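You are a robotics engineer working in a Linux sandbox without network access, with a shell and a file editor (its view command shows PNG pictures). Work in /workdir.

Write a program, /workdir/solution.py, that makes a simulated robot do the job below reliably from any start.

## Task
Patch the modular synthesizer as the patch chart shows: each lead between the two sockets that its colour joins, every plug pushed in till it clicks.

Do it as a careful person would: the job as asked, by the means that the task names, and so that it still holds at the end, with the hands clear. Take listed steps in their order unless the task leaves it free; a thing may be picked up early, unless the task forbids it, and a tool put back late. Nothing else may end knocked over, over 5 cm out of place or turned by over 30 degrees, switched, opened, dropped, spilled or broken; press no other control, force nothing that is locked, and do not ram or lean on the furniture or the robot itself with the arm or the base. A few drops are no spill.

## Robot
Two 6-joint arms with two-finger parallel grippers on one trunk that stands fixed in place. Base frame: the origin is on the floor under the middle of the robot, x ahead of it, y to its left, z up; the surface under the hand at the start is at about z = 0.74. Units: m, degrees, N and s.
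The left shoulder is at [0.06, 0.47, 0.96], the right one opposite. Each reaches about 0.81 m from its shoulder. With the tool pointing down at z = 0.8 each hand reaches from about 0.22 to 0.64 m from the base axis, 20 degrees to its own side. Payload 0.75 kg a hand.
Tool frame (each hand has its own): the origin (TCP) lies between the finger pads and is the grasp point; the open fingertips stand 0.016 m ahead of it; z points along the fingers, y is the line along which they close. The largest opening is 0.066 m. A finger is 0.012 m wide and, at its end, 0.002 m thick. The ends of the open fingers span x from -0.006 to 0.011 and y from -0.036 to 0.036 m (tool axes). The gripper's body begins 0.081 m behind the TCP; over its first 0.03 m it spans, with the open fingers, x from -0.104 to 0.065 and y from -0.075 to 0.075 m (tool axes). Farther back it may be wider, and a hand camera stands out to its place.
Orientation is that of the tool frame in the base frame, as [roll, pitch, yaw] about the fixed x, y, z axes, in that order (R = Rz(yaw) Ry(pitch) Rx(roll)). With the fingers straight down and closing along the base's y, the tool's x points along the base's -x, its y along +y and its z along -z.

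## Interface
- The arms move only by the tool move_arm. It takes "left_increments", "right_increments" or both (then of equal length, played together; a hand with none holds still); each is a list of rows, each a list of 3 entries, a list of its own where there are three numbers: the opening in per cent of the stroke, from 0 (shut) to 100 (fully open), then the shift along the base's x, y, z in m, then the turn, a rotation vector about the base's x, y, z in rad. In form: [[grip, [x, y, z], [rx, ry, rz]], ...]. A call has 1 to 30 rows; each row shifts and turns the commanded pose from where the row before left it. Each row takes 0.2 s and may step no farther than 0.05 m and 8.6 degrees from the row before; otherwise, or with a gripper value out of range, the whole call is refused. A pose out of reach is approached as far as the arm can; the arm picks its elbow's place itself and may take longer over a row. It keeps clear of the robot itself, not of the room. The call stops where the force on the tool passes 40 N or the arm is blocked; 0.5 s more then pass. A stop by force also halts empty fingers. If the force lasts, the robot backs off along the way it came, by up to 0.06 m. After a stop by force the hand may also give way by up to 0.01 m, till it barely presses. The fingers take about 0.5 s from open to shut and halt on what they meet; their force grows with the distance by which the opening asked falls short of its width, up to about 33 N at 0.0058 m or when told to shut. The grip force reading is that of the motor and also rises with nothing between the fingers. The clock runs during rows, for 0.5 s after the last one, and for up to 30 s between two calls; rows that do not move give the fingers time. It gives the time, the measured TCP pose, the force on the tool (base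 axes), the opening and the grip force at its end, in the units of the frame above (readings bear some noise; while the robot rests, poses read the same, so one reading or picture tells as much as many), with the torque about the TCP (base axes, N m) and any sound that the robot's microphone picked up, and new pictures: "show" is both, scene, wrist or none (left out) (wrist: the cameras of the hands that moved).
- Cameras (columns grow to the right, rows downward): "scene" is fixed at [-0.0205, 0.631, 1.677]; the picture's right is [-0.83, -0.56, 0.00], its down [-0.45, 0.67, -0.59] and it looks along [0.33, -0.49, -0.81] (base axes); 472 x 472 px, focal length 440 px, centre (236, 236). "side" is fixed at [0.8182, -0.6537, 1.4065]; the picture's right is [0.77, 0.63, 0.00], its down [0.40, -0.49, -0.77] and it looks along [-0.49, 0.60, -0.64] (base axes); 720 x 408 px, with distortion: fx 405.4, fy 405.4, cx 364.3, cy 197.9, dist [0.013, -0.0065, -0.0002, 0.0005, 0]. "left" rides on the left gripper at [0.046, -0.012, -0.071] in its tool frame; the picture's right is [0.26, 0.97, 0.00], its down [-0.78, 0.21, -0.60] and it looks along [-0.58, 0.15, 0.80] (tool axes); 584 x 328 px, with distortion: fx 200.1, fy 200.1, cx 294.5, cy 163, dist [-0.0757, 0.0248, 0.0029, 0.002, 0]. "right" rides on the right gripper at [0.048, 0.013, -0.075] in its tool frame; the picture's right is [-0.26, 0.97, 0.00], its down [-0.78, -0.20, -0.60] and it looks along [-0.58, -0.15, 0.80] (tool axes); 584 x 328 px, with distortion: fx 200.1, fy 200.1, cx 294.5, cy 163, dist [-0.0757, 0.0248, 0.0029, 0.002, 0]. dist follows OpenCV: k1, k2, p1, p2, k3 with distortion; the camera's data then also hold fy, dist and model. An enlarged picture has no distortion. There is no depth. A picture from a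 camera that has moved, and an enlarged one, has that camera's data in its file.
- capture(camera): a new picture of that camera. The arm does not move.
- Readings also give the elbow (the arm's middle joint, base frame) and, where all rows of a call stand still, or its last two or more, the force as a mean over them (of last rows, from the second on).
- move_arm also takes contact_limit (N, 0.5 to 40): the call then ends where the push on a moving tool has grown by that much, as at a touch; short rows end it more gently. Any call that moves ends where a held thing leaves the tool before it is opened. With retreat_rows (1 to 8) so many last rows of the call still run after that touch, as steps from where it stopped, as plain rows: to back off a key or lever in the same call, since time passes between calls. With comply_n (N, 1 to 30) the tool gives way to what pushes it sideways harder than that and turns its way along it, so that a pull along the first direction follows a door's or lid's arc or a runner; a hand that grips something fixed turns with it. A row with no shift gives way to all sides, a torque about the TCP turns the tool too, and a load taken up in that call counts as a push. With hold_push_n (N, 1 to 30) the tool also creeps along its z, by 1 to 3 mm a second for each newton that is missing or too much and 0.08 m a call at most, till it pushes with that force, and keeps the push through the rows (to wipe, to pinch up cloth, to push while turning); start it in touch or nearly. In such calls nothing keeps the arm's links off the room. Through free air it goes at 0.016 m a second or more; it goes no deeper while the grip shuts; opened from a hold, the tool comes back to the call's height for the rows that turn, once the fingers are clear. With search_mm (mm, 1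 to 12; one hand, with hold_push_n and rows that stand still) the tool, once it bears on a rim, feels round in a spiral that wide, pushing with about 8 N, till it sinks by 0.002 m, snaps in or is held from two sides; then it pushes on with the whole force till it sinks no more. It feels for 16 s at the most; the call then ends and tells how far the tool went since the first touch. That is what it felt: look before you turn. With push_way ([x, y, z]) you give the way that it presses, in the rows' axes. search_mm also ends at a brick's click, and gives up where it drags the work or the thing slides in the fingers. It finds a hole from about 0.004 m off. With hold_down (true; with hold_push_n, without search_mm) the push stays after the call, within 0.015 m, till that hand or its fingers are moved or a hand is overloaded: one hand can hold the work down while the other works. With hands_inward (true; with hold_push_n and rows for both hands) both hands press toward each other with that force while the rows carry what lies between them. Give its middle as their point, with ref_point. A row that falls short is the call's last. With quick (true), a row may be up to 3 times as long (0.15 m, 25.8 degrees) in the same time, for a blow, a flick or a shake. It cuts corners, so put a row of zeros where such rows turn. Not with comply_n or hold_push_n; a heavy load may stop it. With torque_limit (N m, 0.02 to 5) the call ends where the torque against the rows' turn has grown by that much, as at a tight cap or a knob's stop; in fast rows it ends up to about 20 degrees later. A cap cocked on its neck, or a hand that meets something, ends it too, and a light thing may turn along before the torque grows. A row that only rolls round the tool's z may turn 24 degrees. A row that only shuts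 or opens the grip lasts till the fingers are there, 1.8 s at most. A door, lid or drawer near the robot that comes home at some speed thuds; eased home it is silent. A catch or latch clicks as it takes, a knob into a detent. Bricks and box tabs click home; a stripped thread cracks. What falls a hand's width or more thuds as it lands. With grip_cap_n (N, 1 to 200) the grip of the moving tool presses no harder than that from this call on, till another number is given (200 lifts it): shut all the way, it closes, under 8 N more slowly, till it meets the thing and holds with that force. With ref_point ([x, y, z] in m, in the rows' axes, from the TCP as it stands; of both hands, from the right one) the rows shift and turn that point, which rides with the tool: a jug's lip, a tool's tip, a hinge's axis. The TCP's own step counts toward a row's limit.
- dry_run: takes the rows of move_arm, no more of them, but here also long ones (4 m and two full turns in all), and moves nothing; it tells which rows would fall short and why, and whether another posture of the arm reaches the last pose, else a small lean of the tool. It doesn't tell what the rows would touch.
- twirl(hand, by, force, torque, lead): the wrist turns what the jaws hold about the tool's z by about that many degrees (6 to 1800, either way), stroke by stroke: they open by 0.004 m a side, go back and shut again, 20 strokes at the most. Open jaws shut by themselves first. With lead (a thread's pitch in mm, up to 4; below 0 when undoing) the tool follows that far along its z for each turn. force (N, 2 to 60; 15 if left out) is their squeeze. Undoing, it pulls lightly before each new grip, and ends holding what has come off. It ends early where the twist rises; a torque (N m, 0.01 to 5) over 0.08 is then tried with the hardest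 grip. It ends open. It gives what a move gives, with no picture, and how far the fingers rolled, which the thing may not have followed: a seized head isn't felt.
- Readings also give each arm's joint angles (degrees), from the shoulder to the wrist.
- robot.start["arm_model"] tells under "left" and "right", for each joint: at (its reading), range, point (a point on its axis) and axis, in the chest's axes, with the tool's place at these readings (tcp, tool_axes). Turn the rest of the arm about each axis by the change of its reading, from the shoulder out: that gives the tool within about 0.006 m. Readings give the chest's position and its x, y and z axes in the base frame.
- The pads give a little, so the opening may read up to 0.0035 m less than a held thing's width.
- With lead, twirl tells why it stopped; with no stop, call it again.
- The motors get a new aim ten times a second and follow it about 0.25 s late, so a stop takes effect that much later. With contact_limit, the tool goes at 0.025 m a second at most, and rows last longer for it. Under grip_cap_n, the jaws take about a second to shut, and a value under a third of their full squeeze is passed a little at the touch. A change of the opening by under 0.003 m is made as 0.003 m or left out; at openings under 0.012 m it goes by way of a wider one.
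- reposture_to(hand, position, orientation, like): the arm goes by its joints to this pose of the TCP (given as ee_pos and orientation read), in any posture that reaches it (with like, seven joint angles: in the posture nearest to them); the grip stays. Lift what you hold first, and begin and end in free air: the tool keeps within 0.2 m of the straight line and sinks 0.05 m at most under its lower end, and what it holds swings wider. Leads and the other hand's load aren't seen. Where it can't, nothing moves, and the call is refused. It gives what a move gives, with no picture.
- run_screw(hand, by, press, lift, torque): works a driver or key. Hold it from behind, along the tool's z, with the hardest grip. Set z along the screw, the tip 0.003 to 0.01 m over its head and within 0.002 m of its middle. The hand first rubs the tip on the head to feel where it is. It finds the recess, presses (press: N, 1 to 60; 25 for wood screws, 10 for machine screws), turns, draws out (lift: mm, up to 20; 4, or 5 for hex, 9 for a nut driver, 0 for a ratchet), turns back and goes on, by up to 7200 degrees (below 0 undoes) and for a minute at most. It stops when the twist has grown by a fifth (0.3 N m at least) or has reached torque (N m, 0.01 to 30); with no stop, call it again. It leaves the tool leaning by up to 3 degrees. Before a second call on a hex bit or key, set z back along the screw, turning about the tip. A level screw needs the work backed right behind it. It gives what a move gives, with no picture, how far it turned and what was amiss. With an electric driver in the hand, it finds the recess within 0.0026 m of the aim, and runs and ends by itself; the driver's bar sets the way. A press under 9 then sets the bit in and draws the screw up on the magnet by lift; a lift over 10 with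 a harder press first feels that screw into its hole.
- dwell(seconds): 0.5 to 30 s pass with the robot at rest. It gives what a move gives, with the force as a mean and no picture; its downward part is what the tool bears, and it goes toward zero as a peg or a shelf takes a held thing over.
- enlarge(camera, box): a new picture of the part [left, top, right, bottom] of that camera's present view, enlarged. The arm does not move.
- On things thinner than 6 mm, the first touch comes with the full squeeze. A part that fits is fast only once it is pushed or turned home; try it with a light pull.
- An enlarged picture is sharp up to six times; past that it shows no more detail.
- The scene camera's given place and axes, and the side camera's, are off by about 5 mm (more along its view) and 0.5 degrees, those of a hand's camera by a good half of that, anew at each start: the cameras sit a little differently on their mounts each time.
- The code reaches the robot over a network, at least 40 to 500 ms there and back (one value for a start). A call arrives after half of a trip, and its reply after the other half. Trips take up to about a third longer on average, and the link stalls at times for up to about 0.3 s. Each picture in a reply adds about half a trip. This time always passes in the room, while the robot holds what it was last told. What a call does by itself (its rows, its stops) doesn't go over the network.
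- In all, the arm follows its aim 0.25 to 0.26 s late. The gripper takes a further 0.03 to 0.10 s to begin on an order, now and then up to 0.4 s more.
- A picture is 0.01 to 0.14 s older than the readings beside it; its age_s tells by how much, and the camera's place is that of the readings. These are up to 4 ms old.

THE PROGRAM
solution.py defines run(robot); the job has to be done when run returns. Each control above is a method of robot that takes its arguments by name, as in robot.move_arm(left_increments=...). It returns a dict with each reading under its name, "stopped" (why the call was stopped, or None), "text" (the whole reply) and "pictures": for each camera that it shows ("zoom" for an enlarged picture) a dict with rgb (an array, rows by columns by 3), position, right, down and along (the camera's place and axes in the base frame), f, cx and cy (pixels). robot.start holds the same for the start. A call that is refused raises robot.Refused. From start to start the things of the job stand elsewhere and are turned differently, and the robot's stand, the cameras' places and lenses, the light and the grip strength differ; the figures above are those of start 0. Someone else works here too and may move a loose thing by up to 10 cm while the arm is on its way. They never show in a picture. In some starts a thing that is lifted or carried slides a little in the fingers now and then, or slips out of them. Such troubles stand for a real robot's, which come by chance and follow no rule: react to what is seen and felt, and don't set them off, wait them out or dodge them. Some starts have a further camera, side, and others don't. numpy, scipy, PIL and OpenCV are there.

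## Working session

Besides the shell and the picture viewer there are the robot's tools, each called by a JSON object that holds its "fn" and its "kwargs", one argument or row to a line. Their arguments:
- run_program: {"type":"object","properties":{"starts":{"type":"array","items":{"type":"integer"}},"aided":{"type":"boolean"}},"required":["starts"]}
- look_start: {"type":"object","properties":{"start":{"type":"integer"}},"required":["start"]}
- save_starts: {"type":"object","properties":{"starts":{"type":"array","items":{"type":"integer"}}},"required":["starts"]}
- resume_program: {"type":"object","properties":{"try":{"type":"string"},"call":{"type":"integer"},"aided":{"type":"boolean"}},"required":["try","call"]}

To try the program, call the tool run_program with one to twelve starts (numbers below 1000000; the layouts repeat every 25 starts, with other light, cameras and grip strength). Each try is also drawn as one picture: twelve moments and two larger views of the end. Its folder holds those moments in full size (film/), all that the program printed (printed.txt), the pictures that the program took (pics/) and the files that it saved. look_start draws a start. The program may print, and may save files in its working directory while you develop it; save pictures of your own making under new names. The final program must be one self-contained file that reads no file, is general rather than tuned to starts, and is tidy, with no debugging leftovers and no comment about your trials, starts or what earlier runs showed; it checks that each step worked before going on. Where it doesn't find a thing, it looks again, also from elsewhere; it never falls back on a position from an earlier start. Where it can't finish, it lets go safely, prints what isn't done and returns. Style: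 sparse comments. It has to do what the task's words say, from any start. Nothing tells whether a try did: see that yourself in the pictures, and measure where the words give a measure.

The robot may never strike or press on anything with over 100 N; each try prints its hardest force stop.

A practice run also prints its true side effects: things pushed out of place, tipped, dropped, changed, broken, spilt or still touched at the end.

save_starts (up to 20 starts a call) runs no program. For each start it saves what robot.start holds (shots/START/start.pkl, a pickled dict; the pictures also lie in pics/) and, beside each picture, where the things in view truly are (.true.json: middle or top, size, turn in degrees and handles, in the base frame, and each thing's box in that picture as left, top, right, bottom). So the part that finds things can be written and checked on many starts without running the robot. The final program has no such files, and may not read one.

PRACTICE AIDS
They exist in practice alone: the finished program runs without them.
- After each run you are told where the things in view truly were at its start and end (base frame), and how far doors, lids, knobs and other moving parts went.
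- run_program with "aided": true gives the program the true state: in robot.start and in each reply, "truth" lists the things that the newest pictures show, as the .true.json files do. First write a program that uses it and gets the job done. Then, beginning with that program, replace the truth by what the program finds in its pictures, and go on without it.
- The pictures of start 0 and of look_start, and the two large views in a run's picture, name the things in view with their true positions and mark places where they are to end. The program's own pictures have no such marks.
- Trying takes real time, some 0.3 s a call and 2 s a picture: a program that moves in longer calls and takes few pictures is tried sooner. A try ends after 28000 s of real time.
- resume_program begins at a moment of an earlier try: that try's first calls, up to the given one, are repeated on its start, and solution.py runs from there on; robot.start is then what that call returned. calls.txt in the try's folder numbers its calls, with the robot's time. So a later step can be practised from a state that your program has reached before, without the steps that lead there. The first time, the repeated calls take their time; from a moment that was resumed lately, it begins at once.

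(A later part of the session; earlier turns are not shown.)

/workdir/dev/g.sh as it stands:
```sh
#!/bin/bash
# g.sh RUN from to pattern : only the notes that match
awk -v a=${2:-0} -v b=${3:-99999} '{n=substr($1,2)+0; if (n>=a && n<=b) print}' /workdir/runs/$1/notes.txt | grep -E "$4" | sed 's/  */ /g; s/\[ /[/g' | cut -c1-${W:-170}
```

{"fn": "run_program", "kwargs": {
  "starts": [6,7,31,32,56,57,81,82,106,107],
  "aided": true
}}

```text
start 6: the program ran to its end; ended at 165 s after 67 calls; force stops 0; side effects: ms blue lead b is still touched; picture: runs/027_start6/film.png
truly, at the start (base frame, m): red synthesizer lead middle [0.3, -0.117, 0.743]; red synthesizer plug middle [0.445, -0.148, 0.747], turned 69.0 degrees; red synthesizer plug middle [0.429, -0.189, 0.747], turned 69.0 degrees; yellow synthesizer lead middle [0.401, 0.402, 0.743]; yellow synthesizer plug middle [0.529, 0.477, 0.747], turned 112.0 degrees; yellow synthesizer plug middle [0.546, 0.436, 0.747], turned 112.0 degrees; blue synthesizer lead middle [0.481, -0.075, 0.743]; blue synthesizer plug middle [0.621, -0.124, 0.747], turned 63.0 degrees; blue synthesizer plug middle [0.601, -0.163, 0.747], turned 63.0 degrees; green synthesizer lead middle [0.406, 0.649, 0.743]; green synthesizer plug middle [0.552, 0.621, 0.747], turned 70.0 degrees; green synthesizer plug middle [0.537, 0.579, 0.747], turned 70.0 degrees; orange synthesizer lead middle [0.3, 0.361, 0.744]; orange synthesizer plug middle [0.449, 0.368, 0.748], turned 86.0 degrees; orange synthesizer plug middle [0.444, 0.324, 0.747], turned 84.0 degrees; modular synthesizer middle [0.482, 0.107, 0.771], turned -84.0 degrees
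truly, at the end (base frame, m): red synthesizer lead middle [0.3, -0.117, 0.743]; red synthesizer plug middle [0.445, -0.148, 0.747], turned 69.0 degrees; red synthesizer plug middle [0.429, -0.189, 0.747], turned 69.0 degrees; yellow synthesizer lead middle [0.401, 0.402, 0.743]; yellow synthesizer plug middle [0.529, 0.477, 0.747], turned 112.0 degrees; yellow synthesizer plug middle [0.546, 0.436, 0.747], turned 112.0 degrees; blue synthesizer lead middle [0.419, -0.067, 0.848]; blue synthesizer plug middle [0.51, -0.102, 0.747], turned 39.0 degrees; blue synthesizer plug middle [0.426, -0.065, 1.087], turned 69.0 degrees; green synthesizer lead middle [0.406, 0.649, 0.743]; green synthesizer plug middle [0.552, 0.621, 0.747], turned 70.0 degrees; green synthesizer plug middle [0.537, 0.579, 0.747], turned 70.0 degrees; orange synthesizer lead middle [0.3, 0.361, 0.744]; orange synthesizer plug middle [0.449, 0.368, 0.748], turned 86.0 degrees; orange synthesizer plug middle [0.444, 0.324, 0.747], turned 84.0 degrees; modular amplifier knob middle [0.559, -0.018, 0.807], turned to 0.0 degrees (shut -135.0, open 135.0)
truly, parts that move: modular keys knob turns from -135 (shut) to 135 (open) degrees: -0 at the start, -0 to -0 on the way, -0 at the end; modular oscillator knob turns from -135 (shut) to 135 (open) degrees: -0 at the start, -0 to -0 on the way, -0 at the end; modular envelope knob turns from -135 (shut) to 135 (open) degrees: -0 at the start, -0 to -0 on the way, -0 at the end; modular amplifier knob turns from -135 (shut) to 135 (open) degrees: -0 at the start, -0 to -0 on the way, 0 at the end

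start 7: the program ran to its end; ended at 129 s after 52 calls; force stops 1, the hardest at 40 N; side effects: ms red lead b is still touched; picture: runs/027_start7/film.png
truly, at the start (base frame, m): red synthesizer lead middle [0.56, -0.203, 0.743]; red synthesizer plug middle [0.7, -0.25, 0.747], turned 63.0 degrees; red synthesizer plug middle [0.68, -0.29, 0.747], turned 63.0 degrees; yellow synthesizer lead middle [0.54, 0.215, 0.745]; yellow synthesizer plug middle [0.657, 0.302, 0.747], turned 114.0 degrees; yellow synthesizer plug middle [0.675, 0.261, 0.747], turned 114.0 degrees; blue synthesizer lead middle [0.319, -0.336, 0.742]; blue synthesizer plug middle [0.455, -0.395, 0.747], turned 59.0 degrees; blue synthesizer plug middle [0.432, -0.432, 0.747], turned 59.0 degrees; green synthesizer lead middle [0.372, 0.435, 0.743]; green synthesizer plug middle [0.521, 0.438, 0.747], turned 83.0 degrees; green synthesizer plug middle [0.515, 0.394, 0.747], turned 83.0 degrees; orange synthesizer lead middle [0.345, 0.312, 0.743]; orange synthesizer plug middle [0.474, 0.239, 0.747], turned 52.0 degrees; orange synthesizer plug middle [0.447, 0.204, 0.747], turned 52.0 degrees; modular synthesizer middle [0.498, -0.048, 0.771], turned -105.0 degrees
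truly, at the end (base frame, m): red synthesizer lead middle [0.571, -0.214, 0.791]; red synthesizer plug middle [0.715, -0.245, 0.748], turned 52.0 degrees; red synthesizer plug middle [0.537, -0.236, 0.984], turned -174.0 degrees; yellow synthesizer lead middle [0.54, 0.215, 0.745]; yellow synthesizer plug middle [0.657, 0.302, 0.747], turned 114.0 degrees; yellow synthesizer plug middle [0.675, 0.261, 0.747], turned 114.0 degrees; blue synthesizer lead middle [0.319, -0.336, 0.742]; blue synthesizer plug middle [0.455, -0.395, 0.747], turned 59.0 degrees; blue synthesizer plug middle [0.432, -0.432, 0.747], turned 59.0 degrees; green synthesizer lead middle [0.372, 0.435, 0.743]; green synthesizer plug middle [0.521, 0.438, 0.747], turned 83.0 degrees; green synthesizer plug middle [0.515, 0.394, 0.747], turned 83.0 degrees; orange synthesizer lead middle [0.345, 0.312, 0.743]; orange synthesizer plug middle [0.474, 0.239, 0.747], turned 52.0 degrees; orange synthesizer plug middle [0.447, 0.204, 0.747], turned 52.0 degrees; modular amplifier knob middle [0.525, -0.192, 0.807], turned to -0.0 degrees (shut -135.0, open 135.0)
truly, parts that move: modular amplifier knob turns from -135 (shut) to 135 (open) degrees: -0 at the start, -0 to -0 on the way, -0 at the end; modular oscillator knob turns from -135 (shut) to 135 (open) degrees: -0 at the start, -0 to -0 on the way, -0 at the end; modular envelope knob turns from -135 (shut) to 135 (open) degrees: -0 at the start, -0 to -0 on the way, -0 at the end; modular keys knob turns from -135 (shut) to 135 (open) degrees: -0 at the start, -0 to -0 on the way, -0 at the end; modular filter knob turns from -135 (shut) to 135 (open) degrees: -0 at the start, -0 to -0 on the way, -0 at the end

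start 31: the program ran to its end; ended at 148 s after 55 calls; force stops 0; side effects: ms blue lead b is still touched; picture: runs/027_start31/film.png
truly, at the start (base frame, m): red synthesizer lead middle [0.3, -0.117, 0.743]; red synthesizer plug middle [0.445, -0.148, 0.747], turned 69.0 degrees; red synthesizer plug middle [0.429, -0.189, 0.747], turned 69.0 degrees; yellow synthesizer lead middle [0.401, 0.402, 0.743]; yellow synthesizer plug middle [0.529, 0.477, 0.747], turned 112.0 degrees; yellow synthesizer plug middle [0.546, 0.436, 0.747], turned 112.0 degrees; blue synthesizer lead middle [0.481, -0.075, 0.743]; blue synthesizer plug middle [0.621, -0.124, 0.747], turned 63.0 degrees; blue synthesizer plug middle [0.601, -0.163, 0.747], turned 63.0 degrees; green synthesizer lead middle [0.406, 0.649, 0.743]; green synthesizer plug middle [0.552, 0.621, 0.747], turned 70.0 degrees; green synthesizer plug middle [0.537, 0.579, 0.747], turned 70.0 degrees; orange synthesizer lead middle [0.3, 0.361, 0.744]; orange synthesizer plug middle [0.449, 0.368, 0.748], turned 86.0 degrees; orange synthesizer plug middle [0.444, 0.324, 0.747], turned 84.0 degrees; modular synthesizer middle [0.482, 0.107, 0.771], turned -84.0 degrees
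truly, at the end (base frame, m): red synthesizer lead middle [0.3, -0.117, 0.743]; red synthesizer plug middle [0.445, -0.148, 0.747], turned 69.0 degrees; red synthesizer plug middle [0.429, -0.189, 0.747], turned 69.0 degrees; yellow synthesizer lead middle [0.401, 0.402, 0.743]; yellow synthesizer plug middle [0.529, 0.477, 0.747], turned 112.0 degrees; yellow synthesizer plug middle [0.546, 0.436, 0.747], turned 112.0 degrees; blue synthesizer lead middle [0.417, -0.073, 0.831]; blue synthesizer plug middle [0.547, -0.093, 0.747], turned 53.0 degrees; blue synthesizer plug middle [0.402, -0.096, 1.061], turned 52.0 degrees; green synthesizer lead middle [0.406, 0.649, 0.743]; green synthesizer plug middle [0.552, 0.621, 0.747], turned 70.0 degrees; green synthesizer plug middle [0.537, 0.579, 0.747], turned 70.0 degrees; orange synthesizer lead middle [0.3, 0.361, 0.744]; orange synthesizer plug middle [0.449, 0.368, 0.748], turned 86.0 degrees; orange synthesizer plug middle [0.444, 0.324, 0.747], turned 84.0 degrees; modular amplifier knob middle [0.558, -0.018, 0.807], turned to 0.0 degrees (shut -135.0, open 135.0)
truly, parts that move: modular keys knob turns from -135 (shut) to 135 (open) degrees: -0 at the start, -0 to -0 on the way, -0 at the end; modular oscillator knob turns from -135 (shut) to 135 (open) degrees: -0 at the start, -0 to -0 on the way, -0 at the end; modular envelope knob turns from -135 (shut) to 135 (open) degrees: -0 at the start, -0 to -0 on the way, -0 at the end; modular amplifier knob turns from -135 (shut) to 135 (open) degrees: -0 at the start, -0 to -0 on the way, 0 at the end

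start 32: the program ran to its end; ended at 138 s after 60 calls; force stops 1, the hardest at 40 N; side effects: ms red lead b is still touched; picture: runs/027_start32/film.png
truly, at the start (base frame, m): red synthesizer lead middle [0.56, -0.203, 0.743]; red synthesizer plug middle [0.7, -0.25, 0.747], turned 63.0 degrees; red synthesizer plug middle [0.68, -0.29, 0.747], turned 63.0 degrees; yellow synthesizer lead middle [0.54, 0.215, 0.745]; yellow synthesizer plug middle [0.657, 0.302, 0.747], turned 114.0 degrees; yellow synthesizer plug middle [0.675, 0.261, 0.747], turned 114.0 degrees; blue synthesizer lead middle [0.319, -0.336, 0.742]; blue synthesizer plug middle [0.455, -0.395, 0.747], turned 59.0 degrees; blue synthesizer plug middle [0.432, -0.432, 0.747], turned 59.0 degrees; green synthesizer lead middle [0.372, 0.435, 0.743]; green synthesizer plug middle [0.521, 0.438, 0.747], turned 83.0 degrees; green synthesizer plug middle [0.515, 0.394, 0.747], turned 83.0 degrees; orange synthesizer lead middle [0.345, 0.312, 0.743]; orange synthesizer plug middle [0.474, 0.239, 0.747], turned 52.0 degrees; orange synthesizer plug middle [0.447, 0.204, 0.747], turned 52.0 degrees; modular amplifier knob middle [0.525, -0.192, 0.807], turned to -0.0 degrees (shut -135.0, open 135.0)
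truly, at the end (base frame, m): red synthesizer lead middle [0.559, -0.217, 0.807]; red synthesizer plug middle [0.696, -0.217, 0.748], turned 58.0 degrees; red synthesizer plug middle [0.515, -0.25, 1.015], turned -160.0 degrees; yellow synthesizer lead middle [0.54, 0.215, 0.745]; yellow synthesizer plug middle [0.657, 0.302, 0.747], turned 114.0 degrees; yellow synthesizer plug middle [0.675, 0.261, 0.747], turned 114.0 degrees; blue synthesizer lead middle [0.319, -0.336, 0.742]; blue synthesizer plug middle [0.455, -0.395, 0.747], turned 59.0 degrees; blue synthesizer plug middle [0.432, -0.432, 0.747], turned 59.0 degrees; green synthesizer lead middle [0.372, 0.435, 0.743]; green synthesizer plug middle [0.521, 0.438, 0.747], turned 83.0 degrees; green synthesizer plug middle [0.515, 0.394, 0.747], turned 83.0 degrees; orange synthesizer lead middle [0.345, 0.312, 0.743]; orange synthesizer plug middle [0.474, 0.239, 0.747], turned 52.0 degrees; orange synthesizer plug middle [0.447, 0.204, 0.747], turned 52.0 degrees; modular amplifier knob middle [0.525, -0.192, 0.807], turned to -0.0 degrees (shut -135.0, open 135.0)
truly, parts that move: modular amplifier knob turns from -135 (shut) to 135 (open) degrees: -0 at the start, -0 to -0 on the way, -0 at the end; modular oscillator knob turns from -135 (shut) to 135 (open) degrees: -0 at the start, -0 to -0 on the way, -0 at the end; modular envelope knob turns from -135 (shut) to 135 (open) degrees: -0 at the start, -0 to -0 on the way, -0 at the end; modular keys knob turns from -135 (shut) to 135 (open) degrees: -0 at the start, -0 to -0 on the way, -0 at the end; modular filter knob turns from -135 (shut) to 135 (open) degrees: -0 at the start, -0 to -0 on the way, -0 at the end

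start 56: the program ran to its end; ended at 172 s after 64 calls; force stops 1, the hardest at 40 N; side effects: ms blue lead b is still touched; ms blue lead is still touched; picture: runs/027_start56/film.png
truly, at the start (base frame, m): red synthesizer lead middle [0.3, -0.117, 0.743]; red synthesizer plug middle [0.445, -0.148, 0.747], turned 69.0 degrees; red synthesizer plug middle [0.429, -0.189, 0.747], turned 69.0 degrees; yellow synthesizer lead middle [0.401, 0.402, 0.743]; yellow synthesizer plug middle [0.529, 0.477, 0.747], turned 112.0 degrees; yellow synthesizer plug middle [0.546, 0.436, 0.747], turned 112.0 degrees; blue synthesizer lead middle [0.481, -0.075, 0.743]; blue synthesizer plug middle [0.621, -0.124, 0.747], turned 63.0 degrees; blue synthesizer plug middle [0.601, -0.163, 0.747], turned 63.0 degrees; green synthesizer lead middle [0.406, 0.649, 0.743]; green synthesizer plug middle [0.552, 0.621, 0.747], turned 70.0 degrees; green synthesizer plug middle [0.537, 0.579, 0.747], turned 70.0 degrees; orange synthesizer lead middle [0.3, 0.361, 0.744]; orange synthesizer plug middle [0.449, 0.368, 0.748], turned 86.0 degrees; orange synthesizer plug middle [0.444, 0.324, 0.747], turned 84.0 degrees; modular synthesizer middle [0.482, 0.107, 0.771], turned -84.0 degrees
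truly, at the end (base frame, m): red synthesizer lead middle [0.3, -0.117, 0.743]; red synthesizer plug middle [0.445, -0.148, 0.747], turned 69.0 degrees; red synthesizer plug middle [0.429, -0.189, 0.747], turned 69.0 degrees; yellow synthesizer lead middle [0.401, 0.402, 0.743]; yellow synthesizer plug middle [0.529, 0.477, 0.747], turned 112.0 degrees; yellow synthesizer plug middle [0.546, 0.436, 0.747], turned 112.0 degrees; blue synthesizer lead middle [0.402, -0.083, 0.842]; blue synthesizer plug middle [0.521, -0.098, 0.747], turned 46.0 degrees; blue synthesizer plug middle [0.379, -0.115, 1.077], turned 44.0 degrees; green synthesizer lead middle [0.406, 0.649, 0.743]; green synthesizer plug middle [0.552, 0.621, 0.747], turned 70.0 degrees; green synthesizer plug middle [0.537, 0.579, 0.747], turned 70.0 degrees; orange synthesizer lead middle [0.3, 0.361, 0.744]; orange synthesizer plug middle [0.449, 0.368, 0.748], turned 86.0 degrees; orange synthesizer plug middle [0.444, 0.324, 0.747], turned 84.0 degrees; modular keys knob middle [0.532, 0.244, 0.807], turned to -0.0 degrees (shut -135.0, open 135.0)
truly, parts that move: modular keys knob turns from -135 (shut) to 135 (open) degrees: -0 at the start, -0 to -0 on the way, -0 at the end; modular oscillator knob turns from -135 (shut) to 135 (open) degrees: -0 at the start, -0 to -0 on the way, -0 at the end; modular envelope knob turns from -135 (shut) to 135 (open) degrees: -0 at the start, -0 to -0 on the way, -0 at the end; modular amplifier knob turns from -135 (shut) to 135 (open) degrees: -0 at the start, -0 to -0 on the way, 0 at the end

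start 57: the program ran to its end; ended at 133 s after 58 calls; force stops 1, the hardest at 40 N; side effects: ms red lead b is still touched; ms red lead is still touched; picture: runs/027_start57/film.png
truly, at the start (base frame, m): red synthesizer lead middle [0.559, -0.203, 0.743]; red synthesizer plug middle [0.7, -0.25, 0.747], turned 63.0 degrees; red synthesizer plug middle [0.68, -0.29, 0.747], turned 63.0 degrees; yellow synthesizer lead middle [0.54, 0.215, 0.745]; yellow synthesizer plug middle [0.658, 0.302, 0.747], turned 114.0 degrees; yellow synthesizer plug middle [0.676, 0.261, 0.747], turned 114.0 degrees; blue synthesizer lead middle [0.318, -0.336, 0.742]; blue synthesizer plug middle [0.455, -0.395, 0.747], turned 59.0 degrees; blue synthesizer plug middle [0.432, -0.432, 0.747], turned 59.0 degrees; green synthesizer lead middle [0.373, 0.435, 0.743]; green synthesizer plug middle [0.521, 0.438, 0.747], turned 83.0 degrees; green synthesizer plug middle [0.515, 0.394, 0.747], turned 83.0 degrees; orange synthesizer lead middle [0.345, 0.312, 0.743]; orange synthesizer plug middle [0.474, 0.239, 0.747], turned 52.0 degrees; orange synthesizer plug middle [0.447, 0.204, 0.747], turned 52.0 degrees; modular amplifier knob middle [0.525, -0.192, 0.807], turned to -0.0 degrees (shut -135.0, open 135.0)
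truly, at the end (base frame, m): red synthesizer lead middle [0.549, -0.223, 0.81]; red synthesizer plug middle [0.692, -0.193, 0.748], turned 70.0 degrees; red synthesizer plug middle [0.496, -0.272, 1.011], turned -159.0 degrees; yellow synthesizer lead middle [0.54, 0.215, 0.745]; yellow synthesizer plug middle [0.658, 0.302, 0.747], turned 114.0 degrees; yellow synthesizer plug middle [0.676, 0.261, 0.747], turned 114.0 degrees; blue synthesizer lead middle [0.318, -0.336, 0.742]; blue synthesizer plug middle [0.455, -0.395, 0.747], turned 59.0 degrees; blue synthesizer plug middle [0.432, -0.432, 0.747], turned 59.0 degrees; green synthesizer lead middle [0.373, 0.435, 0.743]; green synthesizer plug middle [0.521, 0.438, 0.747], turned 83.0 degrees; green synthesizer plug middle [0.515, 0.394, 0.747], turned 83.0 degrees; orange synthesizer lead middle [0.345, 0.312, 0.743]; orange synthesizer plug middle [0.474, 0.239, 0.747], turned 52.0 degrees; orange synthesizer plug middle [0.447, 0.204, 0.747], turned 52.0 degrees; modular amplifier knob middle [0.525, -0.192, 0.807], turned to -0.0 degrees (shut -135.0, open 135.0)
truly, parts that move: modular amplifier knob turns from -135 (shut) to 135 (open) degrees: -0 at the start, -0 to -0 on the way, -0 at the end; modular oscillator knob turns from -135 (shut) to 135 (open) degrees: -0 at the start, -0 to -0 on the way, -0 at the end; modular envelope knob turns from -135 (shut) to 135 (open) degrees: -0 at the start, -0 to -0 on the way, -0 at the end; modular keys knob turns from -135 (shut) to 135 (open) degrees: -0 at the start, -0 to -0 on the way, -0 at the end

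start 81: the program ran to its end; ended at 167 s after 89 calls; force stops 0; side effects: ms blue lead b is still touched; picture: runs/027_start81/film.png
truly, at the start (base frame, m): red synthesizer lead middle [0.3, -0.117, 0.743]; red synthesizer plug middle [0.445, -0.148, 0.747], turned 69.0 degrees; red synthesizer plug middle [0.429, -0.189, 0.747], turned 69.0 degrees; yellow synthesizer lead middle [0.401, 0.402, 0.743]; yellow synthesizer plug middle [0.529, 0.477, 0.747], turned 112.0 degrees; yellow synthesizer plug middle [0.546, 0.436, 0.747], turned 112.0 degrees; blue synthesizer lead middle [0.481, -0.075, 0.743]; blue synthesizer plug middle [0.621, -0.124, 0.747], turned 63.0 degrees; blue synthesizer plug middle [0.601, -0.163, 0.747], turned 63.0 degrees; green synthesizer lead middle [0.406, 0.649, 0.743]; green synthesizer plug middle [0.552, 0.621, 0.747], turned 70.0 degrees; green synthesizer plug middle [0.537, 0.579, 0.747], turned 70.0 degrees; orange synthesizer lead middle [0.3, 0.361, 0.744]; orange synthesizer plug middle [0.449, 0.368, 0.748], turned 86.0 degrees; orange synthesizer plug middle [0.444, 0.324, 0.747], turned 84.0 degrees; modular keys knob middle [0.532, 0.244, 0.807], turned to -0.0 degrees (shut -135.0, open 135.0)
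truly, at the end (base frame, m): red synthesizer lead middle [0.3, -0.117, 0.743]; red synthesizer plug middle [0.445, -0.148, 0.747], turned 69.0 degrees; red synthesizer plug middle [0.429, -0.189, 0.747], turned 69.0 degrees; yellow synthesizer lead middle [0.401, 0.402, 0.743]; yellow synthesizer plug middle [0.529, 0.477, 0.747], turned 112.0 degrees; yellow synthesizer plug middle [0.546, 0.436, 0.747], turned 112.0 degrees; blue synthesizer lead middle [0.418, -0.067, 0.85]; blue synthesizer plug middle [0.508, -0.102, 0.747], turned 39.0 degrees; blue synthesizer plug middle [0.424, -0.065, 1.09], turned 67.0 degrees; green synthesizer lead middle [0.406, 0.649, 0.743]; green synthesizer plug middle [0.552, 0.621, 0.747], turned 70.0 degrees; green synthesizer plug middle [0.537, 0.579, 0.747], turned 70.0 degrees; orange synthesizer lead middle [0.3, 0.361, 0.744]; orange synthesizer plug middle [0.449, 0.368, 0.748], turned 86.0 degrees; orange synthesizer plug middle [0.444, 0.324, 0.747], turned 84.0 degrees; modular amplifier knob middle [0.559, -0.018, 0.807], turned to 0.0 degrees (shut -135.0, open 135.0)
truly, parts that move: modular keys knob turns from -135 (shut) to 135 (open) degrees: -0 at the start, -0 to -0 on the way, 0 at the end; modular oscillator knob turns from -135 (shut) to 135 (open) degrees: -0 at the start, -0 to -0 on the way, -0 at the end; modular envelope knob turns from -135 (shut) to 135 (open) degrees: -0 at the start, -0 to -0 on the way, -0 at the end; modular amplifier knob turns from -135 (shut) to 135 (open) degrees: -0 at the start, -0 to -0 on the way, 0 at the end

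start 82: the program ran to its end; ended at 133 s after 53 calls; force stops 0; side effects: ms red lead b is still touched; picture: runs/027_start82/film.png
truly, at the start (base frame, m): red synthesizer lead middle [0.559, -0.203, 0.743]; red synthesizer plug middle [0.7, -0.25, 0.747], turned 63.0 degrees; red synthesizer plug middle [0.68, -0.29, 0.747], turned 63.0 degrees; yellow synthesizer lead middle [0.54, 0.215, 0.745]; yellow synthesizer plug middle [0.658, 0.302, 0.747], turned 114.0 degrees; yellow synthesizer plug middle [0.676, 0.261, 0.747], turned 114.0 degrees; blue synthesizer lead middle [0.318, -0.336, 0.742]; blue synthesizer plug middle [0.455, -0.395, 0.747], turned 59.0 degrees; blue synthesizer plug middle [0.432, -0.432, 0.747], turned 59.0 degrees; green synthesizer lead middle [0.373, 0.435, 0.743]; green synthesizer plug middle [0.521, 0.438, 0.747], turned 83.0 degrees; green synthesizer plug middle [0.515, 0.394, 0.747], turned 83.0 degrees; orange synthesizer lead middle [0.345, 0.312, 0.743]; orange synthesizer plug middle [0.474, 0.239, 0.747], turned 52.0 degrees; orange synthesizer plug middle [0.447, 0.204, 0.747], turned 52.0 degrees; modular synthesizer middle [0.498, -0.049, 0.771], turned -105.0 degrees
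truly, at the end (base frame, m): red synthesizer lead middle [0.559, -0.215, 0.818]; red synthesizer plug middle [0.681, -0.188, 0.748], turned 67.0 degrees; red synthesizer plug middle [0.542, -0.24, 1.037], turned -174.0 degrees; yellow synthesizer lead middle [0.54, 0.215, 0.745]; yellow synthesizer plug middle [0.658, 0.302, 0.747], turned 114.0 degrees; yellow synthesizer plug middle [0.676, 0.261, 0.747], turned 114.0 degrees; blue synthesizer lead middle [0.318, -0.336, 0.742]; blue synthesizer plug middle [0.455, -0.395, 0.747], turned 59.0 degrees; blue synthesizer plug middle [0.432, -0.432, 0.747], turned 59.0 degrees; green synthesizer lead middle [0.373, 0.435, 0.743]; green synthesizer plug middle [0.521, 0.438, 0.747], turned 83.0 degrees; green synthesizer plug middle [0.515, 0.394, 0.747], turned 83.0 degrees; orange synthesizer lead middle [0.345, 0.312, 0.743]; orange synthesizer plug middle [0.474, 0.239, 0.747], turned 52.0 degrees; orange synthesizer plug middle [0.447, 0.204, 0.747], turned 52.0 degrees; modular amplifier knob middle [0.525, -0.192, 0.807], turned to -0.0 degrees (shut -135.0, open 135.0)
truly, parts that move: modular amplifier knob turns from -135 (shut) to 135 (open) degrees: -0 at the start, -0 to -0 on the way, -0 at the end; modular keys knob turns from -135 (shut) to 135 (open) degrees: -0 at the start, -0 to -0 on the way, -0 at the end; modular oscillator knob turns from -135 (shut) to 135 (open) degrees: -0 at the start, -0 to -0 on the way, -0 at the end; modular envelope knob turns from -135 (shut) to 135 (open) degrees: -0 at the start, -0 to -0 on the way, -0 at the end

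start 106: the program ran to its end; ended at 143 s after 58 calls; force stops 0; side effects: ms blue lead b is still touched; picture: runs/027_start106/film.png
truly, at the start (base frame, m): red synthesizer lead middle [0.3, -0.117, 0.743]; red synthesizer plug middle [0.445, -0.148, 0.747], turned 69.0 degrees; red synthesizer plug middle [0.429, -0.189, 0.747], turned 69.0 degrees; yellow synthesizer lead middle [0.401, 0.402, 0.743]; yellow synthesizer plug middle [0.529, 0.477, 0.747], turned 112.0 degrees; yellow synthesizer plug middle [0.546, 0.436, 0.747], turned 112.0 degrees; blue synthesizer lead middle [0.481, -0.075, 0.743]; blue synthesizer plug middle [0.621, -0.124, 0.747], turned 63.0 degrees; blue synthesizer plug middle [0.601, -0.163, 0.747], turned 63.0 degrees; green synthesizer lead middle [0.406, 0.649, 0.743]; green synthesizer plug middle [0.552, 0.621, 0.747], turned 70.0 degrees; green synthesizer plug middle [0.537, 0.579, 0.747], turned 70.0 degrees; orange synthesizer lead middle [0.3, 0.361, 0.744]; orange synthesizer plug middle [0.449, 0.368, 0.748], turned 86.0 degrees; orange synthesizer plug middle [0.444, 0.324, 0.747], turned 84.0 degrees; modular keys knob middle [0.532, 0.244, 0.807], turned to -0.0 degrees (shut -135.0, open 135.0)
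truly, at the end (base frame, m): red synthesizer lead middle [0.3, -0.117, 0.743]; red synthesizer plug middle [0.445, -0.148, 0.747], turned 69.0 degrees; red synthesizer plug middle [0.429, -0.189, 0.747], turned 69.0 degrees; yellow synthesizer lead middle [0.401, 0.402, 0.743]; yellow synthesizer plug middle [0.529, 0.477, 0.747], turned 112.0 degrees; yellow synthesizer plug middle [0.546, 0.436, 0.747], turned 112.0 degrees; blue synthesizer lead middle [0.413, -0.074, 0.841]; blue synthesizer plug middle [0.527, -0.098, 0.747], turned 47.0 degrees; blue synthesizer plug middle [0.402, -0.094, 1.077], turned 49.0 degrees; green synthesizer lead middle [0.406, 0.649, 0.743]; green synthesizer plug middle [0.552, 0.621, 0.747], turned 70.0 degrees; green synthesizer plug middle [0.537, 0.579, 0.747], turned 70.0 degrees; orange synthesizer lead middle [0.3, 0.361, 0.744]; orange synthesizer plug middle [0.449, 0.368, 0.748], turned 86.0 degrees; orange synthesizer plug middle [0.444, 0.324, 0.747], turned 84.0 degrees; modular keys knob middle [0.532, 0.244, 0.807], turned to -0.0 degrees (shut -135.0, open 135.0)
truly, parts that move: modular keys knob turns from -135 (shut) to 135 (open) degrees: -0 at the start, -0 to -0 on the way, -0 at the end; modular oscillator knob turns from -135 (shut) to 135 (open) degrees: -0 at the start, -0 to -0 on the way, -0 at the end; modular envelope knob turns from -135 (shut) to 135 (open) degrees: -0 at the start, -0 to -0 on the way, -0 at the end; modular amplifier knob turns from -135 (shut) to 135 (open) degrees: -0 at the start, -0 to -0 on the way, 0 at the end

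start 107: the program ran to its end; ended at 127 s after 50 calls; force stops 1, the hardest at 40 N; side effects: ms red lead b is still touched; picture: runs/027_start107/film.png
truly, at the start (base frame, m): red synthesizer lead middle [0.56, -0.203, 0.743]; red synthesizer plug middle [0.7, -0.25, 0.747], turned 63.0 degrees; red synthesizer plug middle [0.68, -0.29, 0.747], turned 63.0 degrees; yellow synthesizer lead middle [0.54, 0.215, 0.745]; yellow synthesizer plug middle [0.657, 0.302, 0.747], turned 114.0 degrees; yellow synthesizer plug middle [0.675, 0.261, 0.747], turned 114.0 degrees; blue synthesizer lead middle [0.319, -0.336, 0.742]; blue synthesizer plug middle [0.455, -0.395, 0.747], turned 59.0 degrees; blue synthesizer plug middle [0.432, -0.432, 0.747], turned 59.0 degrees; green synthesizer lead middle [0.372, 0.435, 0.743]; green synthesizer plug middle [0.521, 0.438, 0.747], turned 83.0 degrees; green synthesizer plug middle [0.515, 0.394, 0.747], turned 83.0 degrees; orange synthesizer lead middle [0.345, 0.312, 0.743]; orange synthesizer plug middle [0.474, 0.239, 0.747], turned 52.0 degrees; orange synthesizer plug middle [0.447, 0.204, 0.747], turned 52.0 degrees; modular amplifier knob middle [0.525, -0.192, 0.807], turned to -0.0 degrees (shut -135.0, open 135.0)
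truly, at the end (base frame, m): red synthesizer lead middle [0.567, -0.216, 0.79]; red synthesizer plug middle [0.715, -0.241, 0.748], turned 54.0 degrees; red synthesizer plug middle [0.516, -0.253, 0.98], turned -159.0 degrees; yellow synthesizer lead middle [0.54, 0.215, 0.745]; yellow synthesizer plug middle [0.657, 0.302, 0.747], turned 114.0 degrees; yellow synthesizer plug middle [0.675, 0.261, 0.747], turned 114.0 degrees; blue synthesizer lead middle [0.319, -0.336, 0.742]; blue synthesizer plug middle [0.455, -0.395, 0.747], turned 59.0 degrees; blue synthesizer plug middle [0.432, -0.432, 0.747], turned 59.0 degrees; green synthesizer lead middle [0.372, 0.435, 0.743]; green synthesizer plug middle [0.521, 0.438, 0.747], turned 83.0 degrees; green synthesizer plug middle [0.515, 0.394, 0.747], turned 83.0 degrees; orange synthesizer lead middle [0.345, 0.312, 0.743]; orange synthesizer plug middle [0.474, 0.239, 0.747], turned 52.0 degrees; orange synthesizer plug middle [0.447, 0.204, 0.747], turned 52.0 degrees; modular amplifier knob middle [0.525, -0.192, 0.807], turned to -0.0 degrees (shut -135.0, open 135.0)
truly, parts that move: modular amplifier knob turns from -135 (shut) to 135 (open) degrees: -0 at the start, -0 to -0 on the way, -0 at the end; modular oscillator knob turns from -135 (shut) to 135 (open) degrees: -0 at the start, -0 to -0 on the way, -0 at the end; modular envelope knob turns from -135 (shut) to 135 (open) degrees: -0 at the start, -0 to -0 on the way, -0 at the end; modular keys knob turns from -135 (shut) to 135 (open) degrees: -0 at the start, -0 to -0 on the way, -0 at the end
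```

```bash
cd /workdir; ls; cd dev; W=200 ./g.sh 027_start6 0 999 'SLANT|feet|PULL|TROUB' | head -40; echo; W=200 ./g.sh 027_start7 0 999 'SLANT|feet|PULL|TROUB' | head -30
```

```text
dev
pics
runs
shots
solution.py
src
src_v1
src_v2
src_v3
src_v4
src_v5
src_v6
src_v7
start0
view
[25 97s] SLANT 0
[28 99s] feet [5.08 40.58]
[39 124s] PULL 8 [402.95 -77.58 976.17] [2.14 7.65 -13.48] 6.50 None [[596, -92, 748], [558, -18, 807]]
[42 129s] PULL 8 [403.39 -76.33 1012.23] [0.33 1.81 -15.55] 6.50 None [[562, -90, 747], [558, -18, 807]]
[45 133s] PULL 8 [404.15 -73.81 1031.4 ] [0.64 2.63 -18.72] 6.50 None [[547, -93, 747], [558, -18, 807]]
[48 137s] PULL 8 [403.95 -73.34 1033.17] [1.06 4.55 -22.02] 6.50 None [[547, -93, 747], [558, -18, 807]]
[51 142s] PULL 10 [404.85 -71.6 1037.13] [1.12 4.91 -23.14] 6.50 None [[542, -94, 747], [558, -18, 807]]
[54 146s] PULL 12 [404.55 -71.32 1038.4 ] [1.59 6.1 -26.3 ] 6.50 None [[542, -94, 747], [558, -18, 807]]
[57 151s] PULL 14 [405.24 -69.09 1043.74] [1.86 6.9 -27.6 ] 6.50 None [[535, -96, 747], [558, -18, 807]]
[60 155s] PULL 16 [406.52 -65.81 1052.63] [3.08 11. -29.39] 6.50 None [[522, -99, 747], [558, -18, 807]]
[63 159s] PULL 15 [406.62 -64.84 1055.4 ] [3.47 12.02 -30.89] 6.50 None [[518, -100, 749], [558, -18, 807]]
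[66 163s] PULL 17 [407.14 -64.09 1055.85] [3.88 13.17 -31.54] 6.50 stopped in row 10 (right hand): the arm was blocked; the commanded pose is now the measured one [[510, -102, 747], [559, -18, 807]]
[66 163s] TROUBLE the lead is caught under the synthesizer

[27 94s] SLANT 0
[28 96s] feet [46.73 8.35]
[39 117s] PULL 8 [533.95 -256.08 953.86] [12.94 1.15 -17.8 ] 7.00 None [[715, -245, 748], [525, -192, 807]]
[42 120s] PULL 8 [534.14 -256.08 954.47] [15.95 1.25 -23.75] 7.00 None [[715, -245, 748], [525, -192, 807]]
[45 124s] PULL 10 [534.44 -256.18 954.98] [19.58 1.54 -27. ] 7.00 None [[715, -245, 748], [525, -192, 807]]
[48 127s] PULL 12 [534.63 -256.18 955.68] [19.52 1.55 -29.66] 7.00 None [[715, -245, 748], [525, -192, 807]]
[51 129s] PULL 14 [534.64 -256.4 952.79] [19.46 1.59 -31.53] 7.00 stopped in row 7 (right hand): the force on the tool passed its limit at 40 N (the readings are from after the stop); the commanded po
[51 129s] TROUBLE the lead is caught under the synthesizer
```

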